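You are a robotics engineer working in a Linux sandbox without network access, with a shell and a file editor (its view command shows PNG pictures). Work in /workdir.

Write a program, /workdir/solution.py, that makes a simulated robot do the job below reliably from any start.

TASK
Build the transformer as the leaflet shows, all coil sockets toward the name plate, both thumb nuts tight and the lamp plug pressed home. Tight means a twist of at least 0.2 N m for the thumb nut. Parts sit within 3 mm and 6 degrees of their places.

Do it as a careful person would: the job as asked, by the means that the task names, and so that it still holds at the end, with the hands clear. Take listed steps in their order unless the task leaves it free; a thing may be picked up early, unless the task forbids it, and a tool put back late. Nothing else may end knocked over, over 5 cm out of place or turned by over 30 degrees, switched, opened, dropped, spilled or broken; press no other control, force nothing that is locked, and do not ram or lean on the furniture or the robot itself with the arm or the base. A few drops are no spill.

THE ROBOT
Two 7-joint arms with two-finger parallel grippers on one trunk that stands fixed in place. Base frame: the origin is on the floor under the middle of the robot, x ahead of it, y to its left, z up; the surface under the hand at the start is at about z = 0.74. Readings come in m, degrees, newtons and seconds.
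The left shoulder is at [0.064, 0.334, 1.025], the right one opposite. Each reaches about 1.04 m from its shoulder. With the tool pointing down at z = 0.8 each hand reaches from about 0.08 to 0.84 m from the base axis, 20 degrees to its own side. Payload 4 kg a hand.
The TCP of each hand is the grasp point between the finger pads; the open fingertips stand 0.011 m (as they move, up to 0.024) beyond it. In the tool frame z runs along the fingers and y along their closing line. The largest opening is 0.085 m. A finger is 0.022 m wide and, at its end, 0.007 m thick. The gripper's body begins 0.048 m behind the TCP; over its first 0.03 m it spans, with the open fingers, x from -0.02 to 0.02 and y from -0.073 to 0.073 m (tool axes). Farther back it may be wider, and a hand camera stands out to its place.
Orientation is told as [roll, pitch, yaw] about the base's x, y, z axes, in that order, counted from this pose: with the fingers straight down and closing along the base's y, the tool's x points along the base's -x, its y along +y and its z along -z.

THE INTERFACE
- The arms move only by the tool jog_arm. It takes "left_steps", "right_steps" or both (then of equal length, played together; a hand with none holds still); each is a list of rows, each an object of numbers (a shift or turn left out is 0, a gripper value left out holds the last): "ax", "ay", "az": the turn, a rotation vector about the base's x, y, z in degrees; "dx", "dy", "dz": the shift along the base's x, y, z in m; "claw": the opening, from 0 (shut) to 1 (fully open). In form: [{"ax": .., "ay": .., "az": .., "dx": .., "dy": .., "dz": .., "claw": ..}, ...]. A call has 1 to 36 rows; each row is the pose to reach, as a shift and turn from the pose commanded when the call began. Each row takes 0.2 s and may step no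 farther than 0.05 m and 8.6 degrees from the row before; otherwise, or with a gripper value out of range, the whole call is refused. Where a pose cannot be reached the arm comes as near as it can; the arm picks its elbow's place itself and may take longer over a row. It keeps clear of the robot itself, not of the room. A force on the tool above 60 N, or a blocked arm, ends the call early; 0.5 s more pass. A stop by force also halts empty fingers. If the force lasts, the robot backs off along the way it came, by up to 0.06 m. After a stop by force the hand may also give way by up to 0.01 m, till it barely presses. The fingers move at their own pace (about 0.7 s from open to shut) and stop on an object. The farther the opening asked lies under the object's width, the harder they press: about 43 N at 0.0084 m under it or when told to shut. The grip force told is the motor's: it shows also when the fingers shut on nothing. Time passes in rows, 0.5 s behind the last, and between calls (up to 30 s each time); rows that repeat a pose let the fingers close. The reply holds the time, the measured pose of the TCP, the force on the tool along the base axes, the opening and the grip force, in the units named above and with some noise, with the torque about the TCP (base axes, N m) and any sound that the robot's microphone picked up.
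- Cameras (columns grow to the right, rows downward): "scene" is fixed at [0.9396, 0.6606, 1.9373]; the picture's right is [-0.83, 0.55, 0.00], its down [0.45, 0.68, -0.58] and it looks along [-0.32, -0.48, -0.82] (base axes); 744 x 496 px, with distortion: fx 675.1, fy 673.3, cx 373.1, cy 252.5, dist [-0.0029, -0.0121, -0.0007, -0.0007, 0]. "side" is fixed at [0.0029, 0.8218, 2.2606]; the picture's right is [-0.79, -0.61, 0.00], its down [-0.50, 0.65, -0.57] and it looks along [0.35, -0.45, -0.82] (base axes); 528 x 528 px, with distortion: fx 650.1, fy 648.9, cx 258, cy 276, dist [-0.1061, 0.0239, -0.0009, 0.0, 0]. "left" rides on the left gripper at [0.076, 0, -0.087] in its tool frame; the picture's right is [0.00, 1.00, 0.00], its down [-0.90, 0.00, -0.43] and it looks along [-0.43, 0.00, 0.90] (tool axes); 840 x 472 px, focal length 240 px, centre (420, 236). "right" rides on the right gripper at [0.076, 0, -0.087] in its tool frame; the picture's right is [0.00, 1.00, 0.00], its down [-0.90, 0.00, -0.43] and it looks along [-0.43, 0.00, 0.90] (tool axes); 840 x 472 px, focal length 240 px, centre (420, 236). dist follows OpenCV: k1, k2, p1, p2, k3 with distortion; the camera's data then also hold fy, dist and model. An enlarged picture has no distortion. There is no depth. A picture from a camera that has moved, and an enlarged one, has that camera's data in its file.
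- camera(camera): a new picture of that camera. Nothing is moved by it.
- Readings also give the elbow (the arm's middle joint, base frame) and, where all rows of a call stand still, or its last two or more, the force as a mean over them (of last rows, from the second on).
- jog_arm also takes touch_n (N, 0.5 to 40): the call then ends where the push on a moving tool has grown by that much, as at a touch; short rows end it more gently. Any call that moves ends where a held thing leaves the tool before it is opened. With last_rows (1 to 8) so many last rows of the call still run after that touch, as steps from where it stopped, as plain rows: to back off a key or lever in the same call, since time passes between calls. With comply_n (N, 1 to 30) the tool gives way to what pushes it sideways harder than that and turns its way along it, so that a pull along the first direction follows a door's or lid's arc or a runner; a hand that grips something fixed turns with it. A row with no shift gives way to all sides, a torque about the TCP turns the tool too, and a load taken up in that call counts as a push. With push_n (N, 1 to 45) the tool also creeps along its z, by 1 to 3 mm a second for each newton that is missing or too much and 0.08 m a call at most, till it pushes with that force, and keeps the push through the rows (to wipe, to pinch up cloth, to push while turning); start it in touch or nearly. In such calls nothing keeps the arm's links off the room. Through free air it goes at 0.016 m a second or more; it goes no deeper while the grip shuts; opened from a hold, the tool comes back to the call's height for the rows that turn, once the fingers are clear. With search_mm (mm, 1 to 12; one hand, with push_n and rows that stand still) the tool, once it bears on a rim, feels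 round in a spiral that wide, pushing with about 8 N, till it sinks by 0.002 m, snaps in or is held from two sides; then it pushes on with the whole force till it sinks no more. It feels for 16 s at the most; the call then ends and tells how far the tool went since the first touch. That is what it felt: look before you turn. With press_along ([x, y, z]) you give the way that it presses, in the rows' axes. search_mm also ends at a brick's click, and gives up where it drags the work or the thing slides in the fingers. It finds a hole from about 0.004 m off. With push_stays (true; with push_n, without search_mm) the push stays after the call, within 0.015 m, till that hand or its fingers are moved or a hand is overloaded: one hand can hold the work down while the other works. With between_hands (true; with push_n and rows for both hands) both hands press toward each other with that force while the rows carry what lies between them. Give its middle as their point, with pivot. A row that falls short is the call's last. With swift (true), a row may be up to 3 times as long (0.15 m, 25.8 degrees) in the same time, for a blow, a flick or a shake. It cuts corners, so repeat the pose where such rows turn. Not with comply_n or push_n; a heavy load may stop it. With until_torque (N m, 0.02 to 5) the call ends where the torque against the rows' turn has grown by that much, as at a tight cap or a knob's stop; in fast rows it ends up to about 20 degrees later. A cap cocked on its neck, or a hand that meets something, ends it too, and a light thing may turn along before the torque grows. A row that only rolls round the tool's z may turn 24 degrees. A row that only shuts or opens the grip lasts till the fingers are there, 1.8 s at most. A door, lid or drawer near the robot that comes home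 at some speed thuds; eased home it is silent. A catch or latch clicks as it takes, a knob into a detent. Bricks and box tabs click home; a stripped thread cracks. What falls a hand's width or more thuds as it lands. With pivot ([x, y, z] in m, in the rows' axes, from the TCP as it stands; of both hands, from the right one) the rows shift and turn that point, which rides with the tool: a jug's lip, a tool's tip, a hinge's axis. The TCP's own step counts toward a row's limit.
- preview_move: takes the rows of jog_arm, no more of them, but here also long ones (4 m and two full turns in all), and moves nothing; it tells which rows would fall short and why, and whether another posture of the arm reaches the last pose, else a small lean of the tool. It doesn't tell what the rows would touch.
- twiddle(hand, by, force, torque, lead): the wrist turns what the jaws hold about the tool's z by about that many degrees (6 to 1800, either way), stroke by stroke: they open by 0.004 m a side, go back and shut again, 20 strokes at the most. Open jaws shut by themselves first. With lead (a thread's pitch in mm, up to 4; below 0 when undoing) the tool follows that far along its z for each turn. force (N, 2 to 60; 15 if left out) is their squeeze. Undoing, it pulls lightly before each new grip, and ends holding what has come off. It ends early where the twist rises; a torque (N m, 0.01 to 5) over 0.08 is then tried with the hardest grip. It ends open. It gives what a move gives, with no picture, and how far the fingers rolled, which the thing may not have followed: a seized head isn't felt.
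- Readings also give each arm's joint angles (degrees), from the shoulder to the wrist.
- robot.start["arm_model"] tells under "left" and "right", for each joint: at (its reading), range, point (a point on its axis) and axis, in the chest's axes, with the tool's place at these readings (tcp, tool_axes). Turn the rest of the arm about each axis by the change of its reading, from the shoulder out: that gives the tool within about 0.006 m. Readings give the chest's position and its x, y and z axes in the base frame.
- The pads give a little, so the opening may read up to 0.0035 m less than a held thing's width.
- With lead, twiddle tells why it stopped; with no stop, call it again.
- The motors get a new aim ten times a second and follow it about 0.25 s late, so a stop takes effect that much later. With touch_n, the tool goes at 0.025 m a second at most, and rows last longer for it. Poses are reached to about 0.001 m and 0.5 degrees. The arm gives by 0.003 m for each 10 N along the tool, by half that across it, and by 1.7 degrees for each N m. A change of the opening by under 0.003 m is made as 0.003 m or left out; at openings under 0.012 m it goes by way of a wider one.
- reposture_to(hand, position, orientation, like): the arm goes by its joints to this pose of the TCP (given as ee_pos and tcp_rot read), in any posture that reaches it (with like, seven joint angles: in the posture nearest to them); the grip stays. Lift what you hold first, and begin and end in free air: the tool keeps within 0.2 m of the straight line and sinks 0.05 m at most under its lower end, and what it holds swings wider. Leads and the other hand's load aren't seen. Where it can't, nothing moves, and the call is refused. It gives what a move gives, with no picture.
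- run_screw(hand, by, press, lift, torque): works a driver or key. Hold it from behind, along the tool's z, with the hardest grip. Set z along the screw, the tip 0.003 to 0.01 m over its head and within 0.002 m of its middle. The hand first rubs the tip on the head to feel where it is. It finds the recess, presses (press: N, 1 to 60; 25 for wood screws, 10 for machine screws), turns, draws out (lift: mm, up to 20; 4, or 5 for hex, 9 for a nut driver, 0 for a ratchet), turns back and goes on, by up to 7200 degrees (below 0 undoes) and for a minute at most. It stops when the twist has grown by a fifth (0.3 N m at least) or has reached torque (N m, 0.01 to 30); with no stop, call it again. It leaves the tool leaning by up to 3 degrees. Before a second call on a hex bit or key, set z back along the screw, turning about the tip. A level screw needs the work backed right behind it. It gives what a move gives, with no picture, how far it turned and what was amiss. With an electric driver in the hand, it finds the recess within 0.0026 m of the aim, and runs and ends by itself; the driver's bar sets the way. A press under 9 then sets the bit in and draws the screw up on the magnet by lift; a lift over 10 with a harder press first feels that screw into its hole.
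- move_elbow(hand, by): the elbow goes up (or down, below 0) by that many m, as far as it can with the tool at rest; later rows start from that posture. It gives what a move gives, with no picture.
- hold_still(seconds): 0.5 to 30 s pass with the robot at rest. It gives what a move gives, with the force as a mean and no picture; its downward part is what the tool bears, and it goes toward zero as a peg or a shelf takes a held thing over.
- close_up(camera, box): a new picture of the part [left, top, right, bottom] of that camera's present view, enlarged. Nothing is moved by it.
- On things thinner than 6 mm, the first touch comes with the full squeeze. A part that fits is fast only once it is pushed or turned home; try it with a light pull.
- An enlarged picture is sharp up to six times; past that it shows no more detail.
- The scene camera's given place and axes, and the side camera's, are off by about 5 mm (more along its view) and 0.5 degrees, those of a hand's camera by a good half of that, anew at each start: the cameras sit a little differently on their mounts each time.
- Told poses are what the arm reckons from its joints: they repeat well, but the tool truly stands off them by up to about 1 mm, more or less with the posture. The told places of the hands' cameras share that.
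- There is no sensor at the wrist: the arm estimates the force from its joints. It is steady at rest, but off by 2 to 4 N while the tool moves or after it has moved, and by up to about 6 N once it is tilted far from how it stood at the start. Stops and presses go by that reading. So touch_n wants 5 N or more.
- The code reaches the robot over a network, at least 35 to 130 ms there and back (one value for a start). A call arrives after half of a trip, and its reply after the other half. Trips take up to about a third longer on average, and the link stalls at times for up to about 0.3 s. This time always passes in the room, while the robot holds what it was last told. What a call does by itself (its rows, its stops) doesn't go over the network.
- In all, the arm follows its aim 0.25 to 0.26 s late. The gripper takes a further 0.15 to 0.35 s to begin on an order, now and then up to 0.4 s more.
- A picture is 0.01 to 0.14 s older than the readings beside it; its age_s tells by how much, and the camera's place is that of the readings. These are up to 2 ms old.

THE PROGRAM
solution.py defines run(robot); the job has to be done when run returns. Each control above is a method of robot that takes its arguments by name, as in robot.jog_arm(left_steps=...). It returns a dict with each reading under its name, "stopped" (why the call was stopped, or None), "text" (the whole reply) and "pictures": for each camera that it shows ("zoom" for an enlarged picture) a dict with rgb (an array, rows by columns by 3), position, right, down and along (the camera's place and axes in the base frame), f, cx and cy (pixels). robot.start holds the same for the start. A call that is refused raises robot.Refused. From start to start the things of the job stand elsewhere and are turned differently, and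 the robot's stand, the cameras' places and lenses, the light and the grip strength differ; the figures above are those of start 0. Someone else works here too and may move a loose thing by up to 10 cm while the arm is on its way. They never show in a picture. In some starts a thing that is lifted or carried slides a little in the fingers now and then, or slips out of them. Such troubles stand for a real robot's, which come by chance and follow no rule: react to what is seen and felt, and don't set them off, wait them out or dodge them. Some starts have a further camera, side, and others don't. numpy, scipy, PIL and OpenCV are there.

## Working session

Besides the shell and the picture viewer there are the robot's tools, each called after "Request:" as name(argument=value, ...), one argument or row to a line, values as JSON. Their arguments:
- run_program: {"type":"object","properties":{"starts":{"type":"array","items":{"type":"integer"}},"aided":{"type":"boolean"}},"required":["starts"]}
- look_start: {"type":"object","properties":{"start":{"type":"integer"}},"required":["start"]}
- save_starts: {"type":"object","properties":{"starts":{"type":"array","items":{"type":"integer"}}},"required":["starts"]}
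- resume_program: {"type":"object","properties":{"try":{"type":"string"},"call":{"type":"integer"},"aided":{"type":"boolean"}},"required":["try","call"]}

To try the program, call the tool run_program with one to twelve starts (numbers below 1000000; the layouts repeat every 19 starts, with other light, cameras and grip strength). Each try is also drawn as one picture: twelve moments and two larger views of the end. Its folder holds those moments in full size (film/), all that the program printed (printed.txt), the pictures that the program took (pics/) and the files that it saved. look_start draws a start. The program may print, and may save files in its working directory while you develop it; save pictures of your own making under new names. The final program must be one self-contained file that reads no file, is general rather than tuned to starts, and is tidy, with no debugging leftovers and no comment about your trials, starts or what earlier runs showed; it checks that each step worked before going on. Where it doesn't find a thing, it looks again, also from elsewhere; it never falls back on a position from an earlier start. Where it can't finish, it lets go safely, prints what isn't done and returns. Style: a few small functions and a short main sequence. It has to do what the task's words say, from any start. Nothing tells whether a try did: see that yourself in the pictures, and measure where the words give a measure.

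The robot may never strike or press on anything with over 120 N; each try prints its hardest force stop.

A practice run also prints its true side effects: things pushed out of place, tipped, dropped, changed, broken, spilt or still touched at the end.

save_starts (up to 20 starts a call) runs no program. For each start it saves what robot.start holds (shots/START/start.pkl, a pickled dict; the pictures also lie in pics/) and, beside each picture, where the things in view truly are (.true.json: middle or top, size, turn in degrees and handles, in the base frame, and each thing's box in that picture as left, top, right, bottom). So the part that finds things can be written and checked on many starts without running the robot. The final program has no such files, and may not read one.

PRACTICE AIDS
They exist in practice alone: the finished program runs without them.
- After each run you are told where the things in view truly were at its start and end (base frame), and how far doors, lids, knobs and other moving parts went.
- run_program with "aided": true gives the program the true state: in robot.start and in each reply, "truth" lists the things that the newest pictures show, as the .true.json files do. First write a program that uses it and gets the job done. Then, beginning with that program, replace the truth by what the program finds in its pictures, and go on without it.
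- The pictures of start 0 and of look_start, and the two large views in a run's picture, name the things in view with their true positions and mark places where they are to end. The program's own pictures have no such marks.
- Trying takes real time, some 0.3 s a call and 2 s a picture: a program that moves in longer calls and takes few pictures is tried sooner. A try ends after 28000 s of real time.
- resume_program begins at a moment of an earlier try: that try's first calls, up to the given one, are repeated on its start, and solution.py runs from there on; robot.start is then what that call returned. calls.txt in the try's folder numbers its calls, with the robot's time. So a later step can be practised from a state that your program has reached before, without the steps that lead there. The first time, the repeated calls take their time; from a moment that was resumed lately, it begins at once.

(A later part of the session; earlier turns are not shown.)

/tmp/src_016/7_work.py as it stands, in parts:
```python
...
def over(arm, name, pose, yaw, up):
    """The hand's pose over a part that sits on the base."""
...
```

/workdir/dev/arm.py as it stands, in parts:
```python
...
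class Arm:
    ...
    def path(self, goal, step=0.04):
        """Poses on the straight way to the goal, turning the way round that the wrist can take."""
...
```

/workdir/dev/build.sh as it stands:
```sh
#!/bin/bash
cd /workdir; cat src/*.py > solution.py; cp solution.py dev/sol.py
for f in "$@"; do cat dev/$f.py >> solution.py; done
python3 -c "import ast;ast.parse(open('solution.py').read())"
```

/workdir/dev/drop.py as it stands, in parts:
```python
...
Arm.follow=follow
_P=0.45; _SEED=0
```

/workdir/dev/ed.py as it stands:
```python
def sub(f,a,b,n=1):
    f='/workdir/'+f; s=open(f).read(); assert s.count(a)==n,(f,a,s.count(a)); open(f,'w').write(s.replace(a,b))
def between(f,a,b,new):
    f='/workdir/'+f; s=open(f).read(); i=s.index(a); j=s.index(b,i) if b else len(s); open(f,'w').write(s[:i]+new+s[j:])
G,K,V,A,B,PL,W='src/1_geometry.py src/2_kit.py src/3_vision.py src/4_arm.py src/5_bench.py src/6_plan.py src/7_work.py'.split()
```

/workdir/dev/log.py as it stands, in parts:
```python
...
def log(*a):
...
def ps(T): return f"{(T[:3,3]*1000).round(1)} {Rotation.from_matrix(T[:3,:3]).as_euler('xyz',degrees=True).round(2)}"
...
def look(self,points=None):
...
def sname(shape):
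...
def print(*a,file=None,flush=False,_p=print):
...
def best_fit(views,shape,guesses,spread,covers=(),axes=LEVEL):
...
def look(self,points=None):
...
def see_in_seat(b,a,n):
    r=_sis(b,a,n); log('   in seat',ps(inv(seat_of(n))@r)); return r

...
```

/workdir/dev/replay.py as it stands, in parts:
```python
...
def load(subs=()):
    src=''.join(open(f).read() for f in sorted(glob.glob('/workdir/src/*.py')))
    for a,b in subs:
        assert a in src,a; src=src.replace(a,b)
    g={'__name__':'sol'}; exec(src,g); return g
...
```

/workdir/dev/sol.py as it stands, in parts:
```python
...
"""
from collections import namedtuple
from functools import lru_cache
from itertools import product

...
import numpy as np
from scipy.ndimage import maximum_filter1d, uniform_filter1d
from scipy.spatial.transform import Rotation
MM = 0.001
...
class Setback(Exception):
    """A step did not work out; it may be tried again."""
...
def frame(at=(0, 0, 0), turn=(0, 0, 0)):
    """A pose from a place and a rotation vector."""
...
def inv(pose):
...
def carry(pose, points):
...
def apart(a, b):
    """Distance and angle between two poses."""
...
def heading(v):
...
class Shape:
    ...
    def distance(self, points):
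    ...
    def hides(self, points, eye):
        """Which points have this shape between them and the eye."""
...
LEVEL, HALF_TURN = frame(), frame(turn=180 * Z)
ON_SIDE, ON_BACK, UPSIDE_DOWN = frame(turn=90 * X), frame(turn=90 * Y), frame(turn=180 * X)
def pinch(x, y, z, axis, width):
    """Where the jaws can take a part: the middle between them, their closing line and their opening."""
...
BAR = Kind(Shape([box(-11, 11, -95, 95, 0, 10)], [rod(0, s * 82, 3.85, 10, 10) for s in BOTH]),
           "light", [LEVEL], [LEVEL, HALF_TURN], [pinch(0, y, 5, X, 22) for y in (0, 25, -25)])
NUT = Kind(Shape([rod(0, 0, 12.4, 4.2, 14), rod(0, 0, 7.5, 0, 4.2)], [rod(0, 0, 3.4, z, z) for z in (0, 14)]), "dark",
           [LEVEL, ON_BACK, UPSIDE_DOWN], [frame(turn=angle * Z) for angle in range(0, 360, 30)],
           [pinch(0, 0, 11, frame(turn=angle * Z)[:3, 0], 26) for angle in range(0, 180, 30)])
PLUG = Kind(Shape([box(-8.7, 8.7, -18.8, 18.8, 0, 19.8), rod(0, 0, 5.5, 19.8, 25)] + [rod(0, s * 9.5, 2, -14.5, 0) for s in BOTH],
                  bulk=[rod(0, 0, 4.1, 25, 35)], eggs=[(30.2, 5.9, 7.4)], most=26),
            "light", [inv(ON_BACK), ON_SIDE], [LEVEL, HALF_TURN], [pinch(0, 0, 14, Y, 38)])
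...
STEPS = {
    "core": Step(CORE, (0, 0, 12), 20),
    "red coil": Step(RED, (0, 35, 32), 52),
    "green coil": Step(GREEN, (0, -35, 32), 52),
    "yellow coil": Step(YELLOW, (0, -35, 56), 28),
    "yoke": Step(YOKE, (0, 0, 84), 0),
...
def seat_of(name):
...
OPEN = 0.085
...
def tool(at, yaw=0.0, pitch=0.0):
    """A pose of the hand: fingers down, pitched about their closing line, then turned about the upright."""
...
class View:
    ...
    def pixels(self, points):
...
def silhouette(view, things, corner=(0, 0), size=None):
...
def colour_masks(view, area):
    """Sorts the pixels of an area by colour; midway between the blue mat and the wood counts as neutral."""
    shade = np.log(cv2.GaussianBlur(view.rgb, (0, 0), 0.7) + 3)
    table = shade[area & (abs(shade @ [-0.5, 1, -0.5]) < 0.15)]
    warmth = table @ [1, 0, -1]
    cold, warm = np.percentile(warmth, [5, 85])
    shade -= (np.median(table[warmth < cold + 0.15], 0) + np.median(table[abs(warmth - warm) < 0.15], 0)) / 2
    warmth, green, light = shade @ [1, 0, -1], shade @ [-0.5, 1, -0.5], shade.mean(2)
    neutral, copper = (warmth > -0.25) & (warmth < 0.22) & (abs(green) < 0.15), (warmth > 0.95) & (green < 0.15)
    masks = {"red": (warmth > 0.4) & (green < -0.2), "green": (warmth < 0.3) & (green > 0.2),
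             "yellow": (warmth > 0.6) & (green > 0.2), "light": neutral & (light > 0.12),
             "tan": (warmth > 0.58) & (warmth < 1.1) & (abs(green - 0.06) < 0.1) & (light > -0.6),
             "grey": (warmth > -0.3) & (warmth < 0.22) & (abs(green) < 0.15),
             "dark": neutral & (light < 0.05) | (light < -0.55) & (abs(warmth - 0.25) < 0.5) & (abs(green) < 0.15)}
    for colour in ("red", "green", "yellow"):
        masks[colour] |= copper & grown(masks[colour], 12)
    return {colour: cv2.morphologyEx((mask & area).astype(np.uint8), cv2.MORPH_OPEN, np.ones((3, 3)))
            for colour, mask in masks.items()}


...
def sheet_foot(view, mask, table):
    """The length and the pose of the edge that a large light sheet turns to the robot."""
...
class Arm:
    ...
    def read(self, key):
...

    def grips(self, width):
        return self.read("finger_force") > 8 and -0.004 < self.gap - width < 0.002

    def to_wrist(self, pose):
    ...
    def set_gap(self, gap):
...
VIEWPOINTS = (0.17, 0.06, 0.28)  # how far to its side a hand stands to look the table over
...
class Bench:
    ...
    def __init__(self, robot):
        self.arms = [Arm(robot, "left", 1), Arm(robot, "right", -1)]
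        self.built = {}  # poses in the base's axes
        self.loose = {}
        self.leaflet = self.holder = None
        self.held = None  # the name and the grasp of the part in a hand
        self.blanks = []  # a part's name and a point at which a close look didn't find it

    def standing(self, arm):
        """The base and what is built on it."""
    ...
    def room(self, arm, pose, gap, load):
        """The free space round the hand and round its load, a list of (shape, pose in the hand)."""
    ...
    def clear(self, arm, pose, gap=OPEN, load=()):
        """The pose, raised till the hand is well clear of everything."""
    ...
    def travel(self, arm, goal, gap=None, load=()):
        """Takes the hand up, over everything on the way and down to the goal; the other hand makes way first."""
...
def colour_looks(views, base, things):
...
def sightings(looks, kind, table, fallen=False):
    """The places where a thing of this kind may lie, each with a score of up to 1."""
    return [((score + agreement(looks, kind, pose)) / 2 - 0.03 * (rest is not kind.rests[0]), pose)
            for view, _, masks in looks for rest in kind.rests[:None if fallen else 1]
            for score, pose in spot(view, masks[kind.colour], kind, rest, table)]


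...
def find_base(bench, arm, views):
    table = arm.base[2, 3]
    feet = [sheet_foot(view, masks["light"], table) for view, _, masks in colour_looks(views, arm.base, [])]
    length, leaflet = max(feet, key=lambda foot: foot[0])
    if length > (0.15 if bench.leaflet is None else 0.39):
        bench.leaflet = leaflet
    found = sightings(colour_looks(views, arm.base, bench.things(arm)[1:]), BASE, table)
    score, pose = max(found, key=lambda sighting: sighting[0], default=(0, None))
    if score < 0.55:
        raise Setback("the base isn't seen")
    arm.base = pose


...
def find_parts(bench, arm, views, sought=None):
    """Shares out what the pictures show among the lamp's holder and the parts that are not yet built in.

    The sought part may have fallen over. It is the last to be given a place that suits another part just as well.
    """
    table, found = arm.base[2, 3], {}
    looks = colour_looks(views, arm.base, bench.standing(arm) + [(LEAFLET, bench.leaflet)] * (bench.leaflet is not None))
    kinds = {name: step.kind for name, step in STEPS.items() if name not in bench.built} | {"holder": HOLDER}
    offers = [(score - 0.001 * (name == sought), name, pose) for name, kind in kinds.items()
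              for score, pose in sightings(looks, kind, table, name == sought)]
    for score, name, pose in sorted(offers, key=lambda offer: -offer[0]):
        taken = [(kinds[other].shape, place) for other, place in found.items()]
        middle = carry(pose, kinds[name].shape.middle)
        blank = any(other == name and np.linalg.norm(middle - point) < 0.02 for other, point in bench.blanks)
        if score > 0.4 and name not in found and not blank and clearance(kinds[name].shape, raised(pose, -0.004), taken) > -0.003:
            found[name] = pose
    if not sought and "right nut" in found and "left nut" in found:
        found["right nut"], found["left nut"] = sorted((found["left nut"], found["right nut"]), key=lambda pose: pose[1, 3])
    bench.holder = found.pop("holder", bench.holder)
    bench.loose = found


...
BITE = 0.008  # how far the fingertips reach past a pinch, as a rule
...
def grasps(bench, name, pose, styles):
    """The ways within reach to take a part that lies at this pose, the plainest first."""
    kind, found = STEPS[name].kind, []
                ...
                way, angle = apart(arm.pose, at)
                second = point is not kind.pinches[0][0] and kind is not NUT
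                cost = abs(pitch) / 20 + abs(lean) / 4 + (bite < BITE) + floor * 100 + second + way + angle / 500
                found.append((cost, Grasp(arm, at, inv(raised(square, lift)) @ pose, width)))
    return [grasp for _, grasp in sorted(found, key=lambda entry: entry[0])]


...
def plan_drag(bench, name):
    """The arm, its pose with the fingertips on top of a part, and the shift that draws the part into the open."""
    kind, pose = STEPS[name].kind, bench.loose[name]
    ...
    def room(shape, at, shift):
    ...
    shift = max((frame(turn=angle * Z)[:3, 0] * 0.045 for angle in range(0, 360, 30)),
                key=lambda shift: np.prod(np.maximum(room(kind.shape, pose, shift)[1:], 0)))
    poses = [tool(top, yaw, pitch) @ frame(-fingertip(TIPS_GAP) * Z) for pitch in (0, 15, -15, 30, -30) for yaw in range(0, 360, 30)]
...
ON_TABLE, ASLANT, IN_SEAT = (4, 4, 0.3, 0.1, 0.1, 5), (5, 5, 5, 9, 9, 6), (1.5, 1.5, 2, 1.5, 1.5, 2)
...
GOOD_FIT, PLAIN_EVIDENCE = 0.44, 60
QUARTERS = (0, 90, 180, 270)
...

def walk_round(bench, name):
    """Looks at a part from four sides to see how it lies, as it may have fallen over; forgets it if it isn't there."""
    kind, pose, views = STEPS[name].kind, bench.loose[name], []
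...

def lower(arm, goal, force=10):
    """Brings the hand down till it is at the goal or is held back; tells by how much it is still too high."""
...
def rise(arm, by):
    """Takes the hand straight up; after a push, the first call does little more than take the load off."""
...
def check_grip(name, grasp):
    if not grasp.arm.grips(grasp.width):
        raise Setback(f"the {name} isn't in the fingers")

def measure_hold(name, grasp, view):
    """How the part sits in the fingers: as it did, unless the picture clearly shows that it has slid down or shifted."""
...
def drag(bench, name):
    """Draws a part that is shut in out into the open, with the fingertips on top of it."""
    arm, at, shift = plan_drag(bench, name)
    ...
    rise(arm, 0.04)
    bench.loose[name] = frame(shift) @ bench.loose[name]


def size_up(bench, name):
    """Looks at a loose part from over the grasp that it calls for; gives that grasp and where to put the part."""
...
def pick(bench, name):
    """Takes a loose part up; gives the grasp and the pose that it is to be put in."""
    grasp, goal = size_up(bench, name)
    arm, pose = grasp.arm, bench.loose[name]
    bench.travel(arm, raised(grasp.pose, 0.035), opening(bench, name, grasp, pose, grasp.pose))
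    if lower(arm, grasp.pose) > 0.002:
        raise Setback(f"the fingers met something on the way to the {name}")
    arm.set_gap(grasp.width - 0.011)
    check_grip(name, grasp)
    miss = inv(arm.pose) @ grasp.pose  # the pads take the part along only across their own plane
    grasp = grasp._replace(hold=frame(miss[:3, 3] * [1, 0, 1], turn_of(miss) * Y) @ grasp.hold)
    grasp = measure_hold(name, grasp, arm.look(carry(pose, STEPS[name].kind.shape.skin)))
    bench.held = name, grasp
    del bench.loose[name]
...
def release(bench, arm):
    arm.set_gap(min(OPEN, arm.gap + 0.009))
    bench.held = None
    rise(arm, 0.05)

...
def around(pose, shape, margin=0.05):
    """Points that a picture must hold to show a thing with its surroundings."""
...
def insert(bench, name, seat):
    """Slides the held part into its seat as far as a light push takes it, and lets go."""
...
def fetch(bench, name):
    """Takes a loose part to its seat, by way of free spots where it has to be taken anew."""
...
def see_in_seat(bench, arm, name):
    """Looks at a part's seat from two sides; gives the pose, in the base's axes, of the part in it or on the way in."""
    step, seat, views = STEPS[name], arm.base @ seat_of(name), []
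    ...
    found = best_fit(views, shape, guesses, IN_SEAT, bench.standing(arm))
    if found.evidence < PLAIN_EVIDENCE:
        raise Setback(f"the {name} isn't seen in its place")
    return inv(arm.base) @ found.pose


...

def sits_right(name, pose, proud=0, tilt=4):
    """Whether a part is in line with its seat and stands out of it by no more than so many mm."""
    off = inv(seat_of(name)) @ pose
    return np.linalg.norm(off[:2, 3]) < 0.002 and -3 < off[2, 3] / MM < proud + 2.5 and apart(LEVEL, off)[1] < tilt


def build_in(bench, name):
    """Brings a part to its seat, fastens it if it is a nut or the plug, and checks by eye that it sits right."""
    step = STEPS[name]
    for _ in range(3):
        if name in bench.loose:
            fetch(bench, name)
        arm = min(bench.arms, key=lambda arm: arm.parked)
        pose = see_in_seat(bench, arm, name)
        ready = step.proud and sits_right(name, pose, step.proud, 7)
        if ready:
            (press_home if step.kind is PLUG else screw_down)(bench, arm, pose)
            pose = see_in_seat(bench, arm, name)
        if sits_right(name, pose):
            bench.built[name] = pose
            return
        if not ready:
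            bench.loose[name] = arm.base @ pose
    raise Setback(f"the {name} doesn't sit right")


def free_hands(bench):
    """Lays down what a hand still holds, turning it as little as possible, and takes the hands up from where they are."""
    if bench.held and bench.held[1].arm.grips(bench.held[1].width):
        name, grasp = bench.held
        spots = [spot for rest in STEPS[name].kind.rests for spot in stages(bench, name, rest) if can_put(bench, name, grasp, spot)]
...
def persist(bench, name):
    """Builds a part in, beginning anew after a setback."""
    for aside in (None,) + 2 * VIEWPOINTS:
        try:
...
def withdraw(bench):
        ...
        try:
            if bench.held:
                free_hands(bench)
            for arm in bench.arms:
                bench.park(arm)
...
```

```bash
cd /workdir/dev; cat > e7.py <<'E'
from ed import *
sub(G,"from collections import namedtuple\n","from collections import namedtuple\nfrom contextlib import suppress\n")
sub(G,"import maximum_filter1d,","import map_coordinates, maximum_filter1d,")
# kit
sub(K,'"light", [LEVEL], [LEVEL, HALF_TURN], [pinch(0, y, 5, X, 22) for y in (0, 25, -25)])',
      '"light", [LEVEL, ON_BACK], [LEVEL, HALF_TURN],\n           [pinch(0, y, 5, axis, width) for y in (0, 25, -25, 55, -55) for axis, width in ((X, 22), (Z, 10))])')
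# colours
sub(V,'"""Sorts the pixels of an area by colour; midway between the blue mat and the wood counts as neutral."""',
      '"""Sorts the pixels by colour; midway between the blue mat and the wood of this area counts as neutral."""')
sub(V,'''    return {colour: cv2.morphologyEx((mask & area).astype(np.uint8), cv2.MORPH_OPEN, np.ones((3, 3)))
            for colour, mask in masks.items()}
''','''    masks["dark"] &= area | (warmth > -0.08)  # the base's plate is a little bluer than the parts
    return {colour: cv2.morphologyEx(mask.astype(np.uint8), cv2.MORPH_OPEN, np.ones((3, 3))) for colour, mask in masks.items()}
''')
sub(B,'''            for view, _, masks in looks for rest in kind.rests[:None if fallen else 1]
            for score, pose in spot(view, masks[kind.colour], kind, rest, table)]''','''            for view, area, masks in looks for rest in kind.rests[:None if fallen else 1]
            for score, pose in spot(view, masks[kind.colour] & area, kind, rest, table)]''')
sub(B,'''sheet_foot(view, masks["light"], table) for view, _, masks in''','''sheet_foot(view, masks["light"] & area, table) for view, area, masks in''')
open('/workdir/'+V,'a').write('''

# ---------------------------------------------------------------- finding what has fallen

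CELL, BLOCK = 0.004, np.array([70, 70, 42])


def colour_field(looks, colour, things, corner):
    """How far the pictures agree (-1 to 1), in each cell of a block, that something new of this colour is there."""
    cells = corner + CELL * np.indices(BLOCK).reshape(3, BLOCK[0], -1).transpose(1, 2, 0)
    alike = [thing for thing in things if any(step.kind[:2] == (thing[0], colour) for step in STEPS.values())]
    field = np.zeros(cells.shape[:2])
    for view, _, masks in looks:
        votes = np.where(masks[colour], 1.0 - silhouette(view, alike), -1) / len(looks)
        for layer, points in zip(field, cells):
            hidden = np.any([shape.hides(carry(inv(pose), points), carry(inv(pose), view.pose[:3, 3]))
                             for shape, pose in [view.fingers, *things]], 0)
            layer += ~hidden * map_coordinates(votes, view.pixels(points).T[::-1], order=0)
    for (layer, points), (shape, pose) in product(zip(field, cells), things):
        layer[shape.distance(carry(inv(pose), points)) < 0] = -1
    return np.where(np.arange(BLOCK[2]) > 0, field.reshape(BLOCK), -1)


def fill(shape, field, corner):
    """The poses in which a shape fills the high cells of a field and is ringed by low ones, the best first."""
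    random = np.random.default_rng(0)
    points = random.uniform(shape.low - 2 * CELL, shape.high + 2 * CELL, (3000, 3))
    depths = shape.distance(points)
    points = np.array([points[depths < 0][:100], points[abs(depths - 1.5 * CELL) < CELL / 2][:100]]) - shape.middle
    cube = [frame(turn=turn) for turn in Rotation.create_group("O").as_rotvec(degrees=True)]

    def score(poses):
        cells = np.array([carry(pose, points) - corner for pose in poses]) / CELL
        return map_coordinates(field, cells.T, order=1, mode="nearest").mean(0).T @ [1, -0.5]

    def climb(poses):
        scores = score(poses)
        for scatter in np.geomspace(CELL, CELL / 8, 200):
            moves = random.normal(size=(len(poses), 2, 3)) * [[scatter], [np.degrees(scatter / shape.radius)]]
            others = poses @ np.array([frame(*move) for move in moves])
            gains = np.maximum(score(others) - scores, 0)
            poses, scores = np.where(gains[:, None, None] > 0, others, poses), scores + gains
        return poses[np.argsort(-scores)][-np.sort(-scores) >= scores.max() - 0.12]

    high = corner + CELL * np.argwhere(field >= np.sort(field, None)[-int(40 + np.prod(shape.high - shape.low) / CELL**3)])
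    seeds = np.array([frame(at, random.uniform(0, 360) * Z) @ cube[random.integers(24)] for at in random.choice(high, 4000)])
    return climb(climb(seeds[np.argsort(-score(seeds))[:40]])[0] @ np.array(cube)) @ frame(-shape.middle)
''')
# arm
sub(A,'''    def grips(self, width):
        return self.read("finger_force") > 8 and -0.004 < self.gap - width < 0.002
''','''    def grips(self, width):
        return self.read("finger_force") > 8 and self.gap > width - 0.009
''')
# bench
sub(B,'''        self.blanks = []  # a part's name and a point at which a close look didn't find it
''','''        self.trail = None  # where a hand last had a part
        self.blanks = []  # a part's name and a point at which a close look didn't find it
        self.misses = []  # poses of a hand at which a grasp has failed
''')
sub(B,'''    The sought part may have fallen over. It is the last to be given a place that suits another part just as well.
''','''    The sought part may have fallen over, even onto another. It is the last to be given a place that suits another
    part just as well. A part that doesn't show is taken to lie where it did.
''')
sub(B,'''    for score, name, pose in sorted(offers, key=lambda offer: -offer[0]):
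        taken = [(kinds[other].shape, place) for other, place in found.items()]
''','''    offers += [(0.41, name, pose) for name, pose in bench.loose.items() if name != sought]
    for score, name, pose in sorted(offers, key=lambda offer: -offer[0]):
        taken = [(kinds[other].shape, place) for other, place in found.items()
                 if other != sought or kinds[other].colour == kinds[name].colour]
''')
# plan
sub(PL,'''                second = point is not kind.pinches[0][0] and kind is not NUT
                cost = abs(pitch) / 20 + abs(lean) / 4 + (bite < BITE) + floor * 100 + second + way + angle / 500
''','''                aside = np.linalg.norm(point - kind.pinches[0][0])
                misses = sum((np.array(apart(miss, at)) < (0.012, 25)).all() for miss in bench.misses)
                cost = (abs(pitch) / 20 + abs(lean) / 4 + (bite < BITE) + floor * 100 + (aside > 0) + (aside > 0.05)
                        + 5 * misses + way + angle / 500)
''')
# work
between(W,"def walk_round","def lower(",'''def walk_round(bench, arm, middle, distance, points=None):
    """Pictures of a spot from four sides."""
    views = []
    for turn in QUARTERS:
        spot = tool(middle + distance * Z, heading(middle - arm.shoulder) + 45 + turn) @ frame(distance / 2 * X)
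        bench.travel(arm, bench.clear(arm, spot), OPEN)
        views.append(arm.look(points))
    return views


def locate(bench, name, near):
    """Seeks a part round a point and measures how it lies there, as it may have fallen any way up."""
    shape, colour = STEPS[name].kind[:2]
    arm = min(bench.arms, key=lambda arm: np.linalg.norm(near - arm.shoulder))
    things, foot = bench.things(arm, name), np.r_[near[:2], arm.base[2, 3]]
    corner = foot - CELL * np.r_[BLOCK[:2] / 2, 0.5]
    looks = colour_looks(walk_round(bench, arm, foot + 0.03 * Z, 0.16), arm.base, things)
    guesses = fill(shape, colour_field(looks, colour, things, corner), corner)
    bench.loose[name], middle = guesses[0], carry(guesses[0], shape.middle)
    found = best_fit(walk_round(bench, arm, middle, 0.08, around(guesses[0], shape, 0.04)), shape, guesses, ASLANT, things)
    if found.evidence > 0:
        bench.loose[name] = found.pose
    else:
        bench.blanks.append((name, near))
        del bench.loose[name]


''')
sub(W,'''    if not grasp.arm.grips(grasp.width):
        raise''','''    """A hand that leans may hold the part a little cocked."""
    arm = grasp.arm
    if not (arm.grips(grasp.width) and -0.004 < arm.gap - grasp.width < 0.002 + 0.025 * abs(grasp.pose[2, 1])):
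        raise''')
sub(W,'''    if lower(arm, grasp.pose) > 0.002:
        raise Setback(f"the fingers met something on the way to the {name}")
    arm.set_gap(grasp.width - 0.011)
    check_grip(name, grasp)
''','''    bench.misses.append(grasp.pose)
    if lower(arm, grasp.pose) > 0.002:
        raise Setback(f"the fingers met something on the way to the {name}")
    arm.set_gap(grasp.width - 0.011)
    check_grip(name, grasp)
    bench.misses.pop()
''')
sub(W,'''    grasp = measure_hold(name, grasp, arm.look(carry(pose, STEPS[name].kind.shape.skin)))
''','''    with suppress(Setback):  # the hold is measured again over the seat
        grasp = measure_hold(name, grasp, arm.look(carry(pose, STEPS[name].kind.shape.skin)))
''')
sub(W,'''    bench.held = None
    rise(arm, 0.05)''','''    bench.held, bench.trail = None, arm.pose[:3, 3]
    rise(arm, 0.05)''')
sub(W,'''    """Looks at a part's seat from two sides; gives the pose, in the base's axes, of the part in it or on the way in."""''',
'''    """Looks at a part's seat from two sides; gives the part's pose in the base's axes, or None if it isn't there."""''')
sub(W,'''    if found.evidence < PLAIN_EVIDENCE:
        raise Setback(f"the {name} isn't seen in its place")
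    return inv(arm.base) @ found.pose
''','''    aslant = best_fit(views, shape, guesses, ASLANT, bench.standing(arm))
    if aslant.evidence > 1.15 * max(found.evidence, PLAIN_EVIDENCE):
        found = aslant
    return inv(arm.base) @ found.pose if found.evidence > PLAIN_EVIDENCE else None
''')
between(W,"def sits_right","def free_hands",'''def sits_right(name, pose, proud=0, tilt=4):
    """Whether a part is in line with its seat and stands out of it by no more than so many mm."""
    if pose is None:
        return False
    off = inv(seat_of(name)) @ pose
    return np.linalg.norm(off[:2, 3]) < 0.002 and -3 < off[2, 3] / MM < proud + 2.5 and apart(LEVEL, off)[1] < tilt


def build_in(bench, name):
    """Brings a part to its seat, fastens it if it is a nut or the plug, and checks by eye that it sits right."""
    step = STEPS[name]
    for _ in range(3):
        if name in bench.loose:
            fetch(bench, name)
        arm = min(bench.arms, key=lambda arm: arm.parked)
        pose = see_in_seat(bench, arm, name)
        if step.proud and sits_right(name, pose, step.proud, 7):
            (press_home if step.kind is PLUG else screw_down)(bench, arm, pose)
            pose = see_in_seat(bench, arm, name)
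        if sits_right(name, pose):
            bench.built[name] = pose
            return
        if not sits_right(name, pose, step.proud, 7 if step.proud else 4):
            locate(bench, name, bench.trail)
            if name not in bench.loose:
                raise Setback(f"the {name} isn't seen")
    raise Setback(f"the {name} doesn't sit right")


''')
sub(W,'''        walk_round(bench, name)
    if name ==''','''        locate(bench, name, carry(bench.loose[name], STEPS[name].kind.shape.middle))
    if name ==''')
sub(W,"(None,) + 2 * VIEWPOINTS","(None,) + 3 * VIEWPOINTS")
sub(B,"self.trail = None ","self.trail = self.arms[0].base[:3, 3] ")
E
python3 e7.py && cat >> log.py <<'E'

_cf=colour_field
def colour_field(looks,colour,things,corner):
    t=time.time(); r=_cf(looks,colour,things,corner)
    pickle.dump(dict(views=[dict(n=v.n,f=v.f,centre=v.centre,hand=v.hand,pose=v.pose,gap=v.gap) for v,_,_ in looks],colour=colour,things=[(sname(s),p) for s,p in things],corner=corner),open(f'field{_N[0]}.pkl','wb'))
    log(f'   field{_N[0]} {colour} views {len(looks)} max {r.max():.2f} {time.time()-t:.1f}s'); return r
_fill=fill
def fill(shape,field,corner):
    t=time.time(); r=_fill(shape,field,corner); log(f'   fill {sname(shape)} n={len(r)} {ps(r[0]@frame(shape.middle))} {time.time()-t:.1f}s'); return r
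E
sed -i "s/r=_sis(b,a,n); log('   in seat',ps(inv(seat_of(n))@r)); return r/r=_sis(b,a,n); log('   in seat',None if r is None else ps(inv(seat_of(n))@r)); return r/" log.py
cd ..; grep -n "sname" dev/log.py | head -3; dev/build.sh log drop; python3 - <<'E'
import sys; sys.path.insert(0,'dev')
from replay import *
g=load(); globals().update(g)
# synthetic test of fill
for nm in ('CORE','RED','YELLOW','BAR','NUT','PLUG','YOKE'):
    sh=g[nm].shape; corner=np.array([0,0,-.002]); true=frame((.15,.12,.04),(10,25,50))@frame(-sh.middle)
    cells=corner+CELL*np.indices(BLOCK).reshape(3,-1).T
    f=np.concatenate([np.where(sh.distance(carry(inv(true),c))<0,1.,-1.) for c in np.array_split(cells,50)]).reshape(BLOCK)
    t=time.time(); r=fill(sh,f,corner); print(nm,len(r),round(time.time()-t,1),sorted((round(apart(p,true)[1]),round(apart(p@frame(sh.middle),true@frame(sh.middle))[0]*1000,1)) for p in r)[:2])
E
```

```text
31:def sname(shape):
39:    log(f"     fit {'+'.join(sname(s.shape) for s in sights)} q={q:.2f} x={x} n={len(gather(sights,x,0.5)[0])} {time.time()-t:.1f}s")
41:        key=f"f{getattr(s.view,'n',0):03d}_{sname(s.shape)}"
CORE 2 0.6 [(3, np.float64(0.3)), (179, np.float64(1.6))]
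RED 7 0.6 [(1, np.float64(1.2)), (81, np.float64(4.2))]
YELLOW 4 0.6 [(4, np.float64(0.6)), (179, np.float64(1.7))]
BAR 4 0.6 [(17, np.float64(1.8)), (160, np.float64(4.0))]
NUT 5 0.6 [(37, np.float64(0.8)), (39, np.float64(0.9))]
PLUG 7 0.6 [(4, np.float64(0.9)), (83, np.float64(1.7))]
YOKE 8 0.6 [(6, np.float64(0.9)), (86, np.float64(2.6))]
```

```bash
cd /workdir/dev; cat > e8.py <<'E'
from ed import *
sub(K,'"light", [LEVEL, ON_BACK], [LEVEL, HALF_TURN],\n           [pinch(0, y, 5, axis, width) for y in (0, 25, -25, 55, -55) for axis, width in ((X, 22), (Z, 10))])',
      '"light", [LEVEL, ON_BACK], [LEVEL, HALF_TURN], [pinch(0, y, 5, X, 22) for y in (0, 25, -25, 55, -55)])')
sub(V,'''def fill(shape, field, corner):
    """The poses in which a shape fills the high cells of a field and is ringed by low ones, the best first."""
    random = np.random.default_rng(0)
''','''def fill(kind, field, corner):
    """The poses in which a part fills the high cells of a field and is ringed by low ones, the best first."""
    shape, random = kind.shape, np.random.default_rng(0)
    ups = np.array([(rest @ twin)[2] for rest in [LEVEL, *kind.rests] for twin in kind.twins])
''')
sub(V,'''        return map_coordinates(field, cells.T, order=1, mode="nearest").mean(0).T @ [1, -0.5]
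''','''        inside, outside = map_coordinates(field, cells.T, order=1, mode="nearest").mean(0)
        return inside - outside / 2 - ((poses[:, 2] @ ups.T).max(1) < 0.6)
''')
sub(PL,'''                key=lambda shift: np.prod(np.maximum(room(kind.shape, pose, shift)[1:], 0)))''',
'''                key=lambda shift: np.prod(np.maximum(room(kind.shape, pose, shift)[1:], 0)) * (0.05 - abs(shift @ pose[:3, 1])))''')
sub(PL,'''the shift that draws the part into the open."""''','''a shift into the open, best across its length."""''')
between(W,"def locate","def lower(",'''def locate(bench, name, near):
    """Seeks a part round a point and measures how it lies there, as it may have fallen any way up."""
    kind = STEPS[name].kind
    arm = min(bench.arms, key=lambda arm: np.linalg.norm(near - arm.shoulder))
    things, foot = bench.things(arm, name), np.r_[near[:2], arm.base[2, 3]]
    corner = foot - CELL * np.r_[BLOCK[:2] / 2, 0.5]
    looks = colour_looks(walk_round(bench, arm, foot + 0.03 * Z, 0.16), arm.base, things)
    guesses = fill(kind, colour_field(looks, kind.colour, things, corner), corner)
    bench.loose[name] = guesses[0]
    views = walk_round(bench, arm, carry(guesses[0], kind.shape.middle), 0.08, around(guesses[0], kind.shape, 0.04))
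    bench.loose[name], _, evidence = best_fit(views, kind.shape, guesses, ASLANT, things)
    if evidence <= 0:
        bench.blanks.append((name, near))
        del bench.loose[name]
        raise Setback(f"the {name} isn't seen")


''')
sub(W,'''    bench.loose[name] = frame(shift) @ bench.loose[name]
''','''    locate(bench, name, at[:3, 3] + shift)
''')
sub(W,'''    """Draws a part that is shut in out into the open, with the fingertips on top of it."""''','''    """Draws a part that can't be taken out into the open, or off its edge, with the fingertips on top of it."""''')
sub(W,'''    grasp, goal = size_up(bench, name)
    arm, pose''','''    bench.trail = bench.loose[name][:3, 3]
    grasp, goal = size_up(bench, name)
    arm, pose''')
sub(W,'''    bench.held, bench.trail = None, arm.pose[:3, 3]
''','''    if bench.held:
        bench.held, bench.trail = None, bench.held[1].arm.pose[:3, 3]
''')
between(W,"def sits_right","def free_hands",'''def sits_right(name, pose, proud=0):
    """Whether a part is in line with its seat and stands out of it by no more than so many mm."""
    if pose is None:
        return False
    off = inv(seat_of(name)) @ pose
    in_line = np.linalg.norm(off[:2, 3]) < 0.002 and apart(LEVEL, off)[1] < (7 if proud else 4)
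    return in_line and -3 < off[2, 3] / MM < proud + 2.5


def build_in(bench, name):
    """Brings a part to its seat, fastens it if it is a nut or the plug, and checks by eye that it sits right."""
    step = STEPS[name]
    for _ in range(3):
        if name in bench.loose:
            fetch(bench, name)
        arm = min(bench.arms, key=lambda arm: arm.parked)
        pose = see_in_seat(bench, arm, name)
        if step.proud and sits_right(name, pose, step.proud):
            (press_home if step.kind is PLUG else screw_down)(bench, arm, pose)
            pose = see_in_seat(bench, arm, name)
        if sits_right(name, pose):
            bench.built[name] = pose
            return
        if not sits_right(name, pose, step.proud):
            near, bench.trail = bench.trail, arm.base[:3, 3]
            locate(bench, name, near)
    raise Setback(f"the {name} doesn't sit right")


''')
sub(W,'''        locate(bench, name, carry(bench.loose[name], STEPS[name].kind.shape.middle))
''','''        with suppress(Setback):
            locate(bench, name, carry(bench.loose[name], STEPS[name].kind.shape.middle))
''')
sub(B,"# where a hand last had a part","# where the part that is being built in was last known to be")
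sub('dev/log.py',"def fill(shape,field,corner):\n    t=time.time(); r=_fill(shape,field,corner); log(f'   fill {sname(shape)}","def fill(kind,field,corner):\n    shape=kind.shape; t=time.time(); r=_fill(kind,field,corner); log(f'   fill {sname(shape)}")
E
python3 e8.py; cd ..; sed -i 's/_P=0.45; _SEED=0/_P=0.5; _SEED=1/' dev/drop.py; dev/build.sh log drop; python3 - <<'E'
import sys; sys.path.insert(0,'dev')
from replay import *
g=load(); globals().update(g)
for nm in ('CORE','RED','YELLOW','BAR','NUT','PLUG','YOKE'):
    sh=g[nm].shape; corner=np.array([0,0,-.002]); true=frame((.15,.12,.04),(10,15,50))@frame(-sh.middle)
    cells=corner+CELL*np.indices(BLOCK).reshape(3,-1).T
    f=np.concatenate([np.where(sh.distance(carry(inv(true),c))<0,1.,-1.) for c in np.array_split(cells,50)]).reshape(BLOCK)
    t=time.time(); r=fill(g[nm],f,corner); print(nm,len(r),round(time.time()-t,1),sorted((round(apart(p,true)[1]),float(round(apart(p@frame(sh.middle),true@frame(sh.middle))[0]*1000,1))) for p in r)[:2])
E
```

```text
CORE 1 0.7 [(178, 1.1)]
RED 7 0.8 [(3, 2.3), (80, 3.6)]
YELLOW 4 0.6 [(4, 0.9), (179, 1.1)]
BAR 2 0.7 [(8, 2.7), (179, 6.0)]
NUT 8 0.7 [(17, 0.5), (35, 2.0)]
PLUG 7 0.6 [(5, 0.9), (27, 0.3)]
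YOKE 2 0.7 [(9, 1.4), (179, 1.2)]
```

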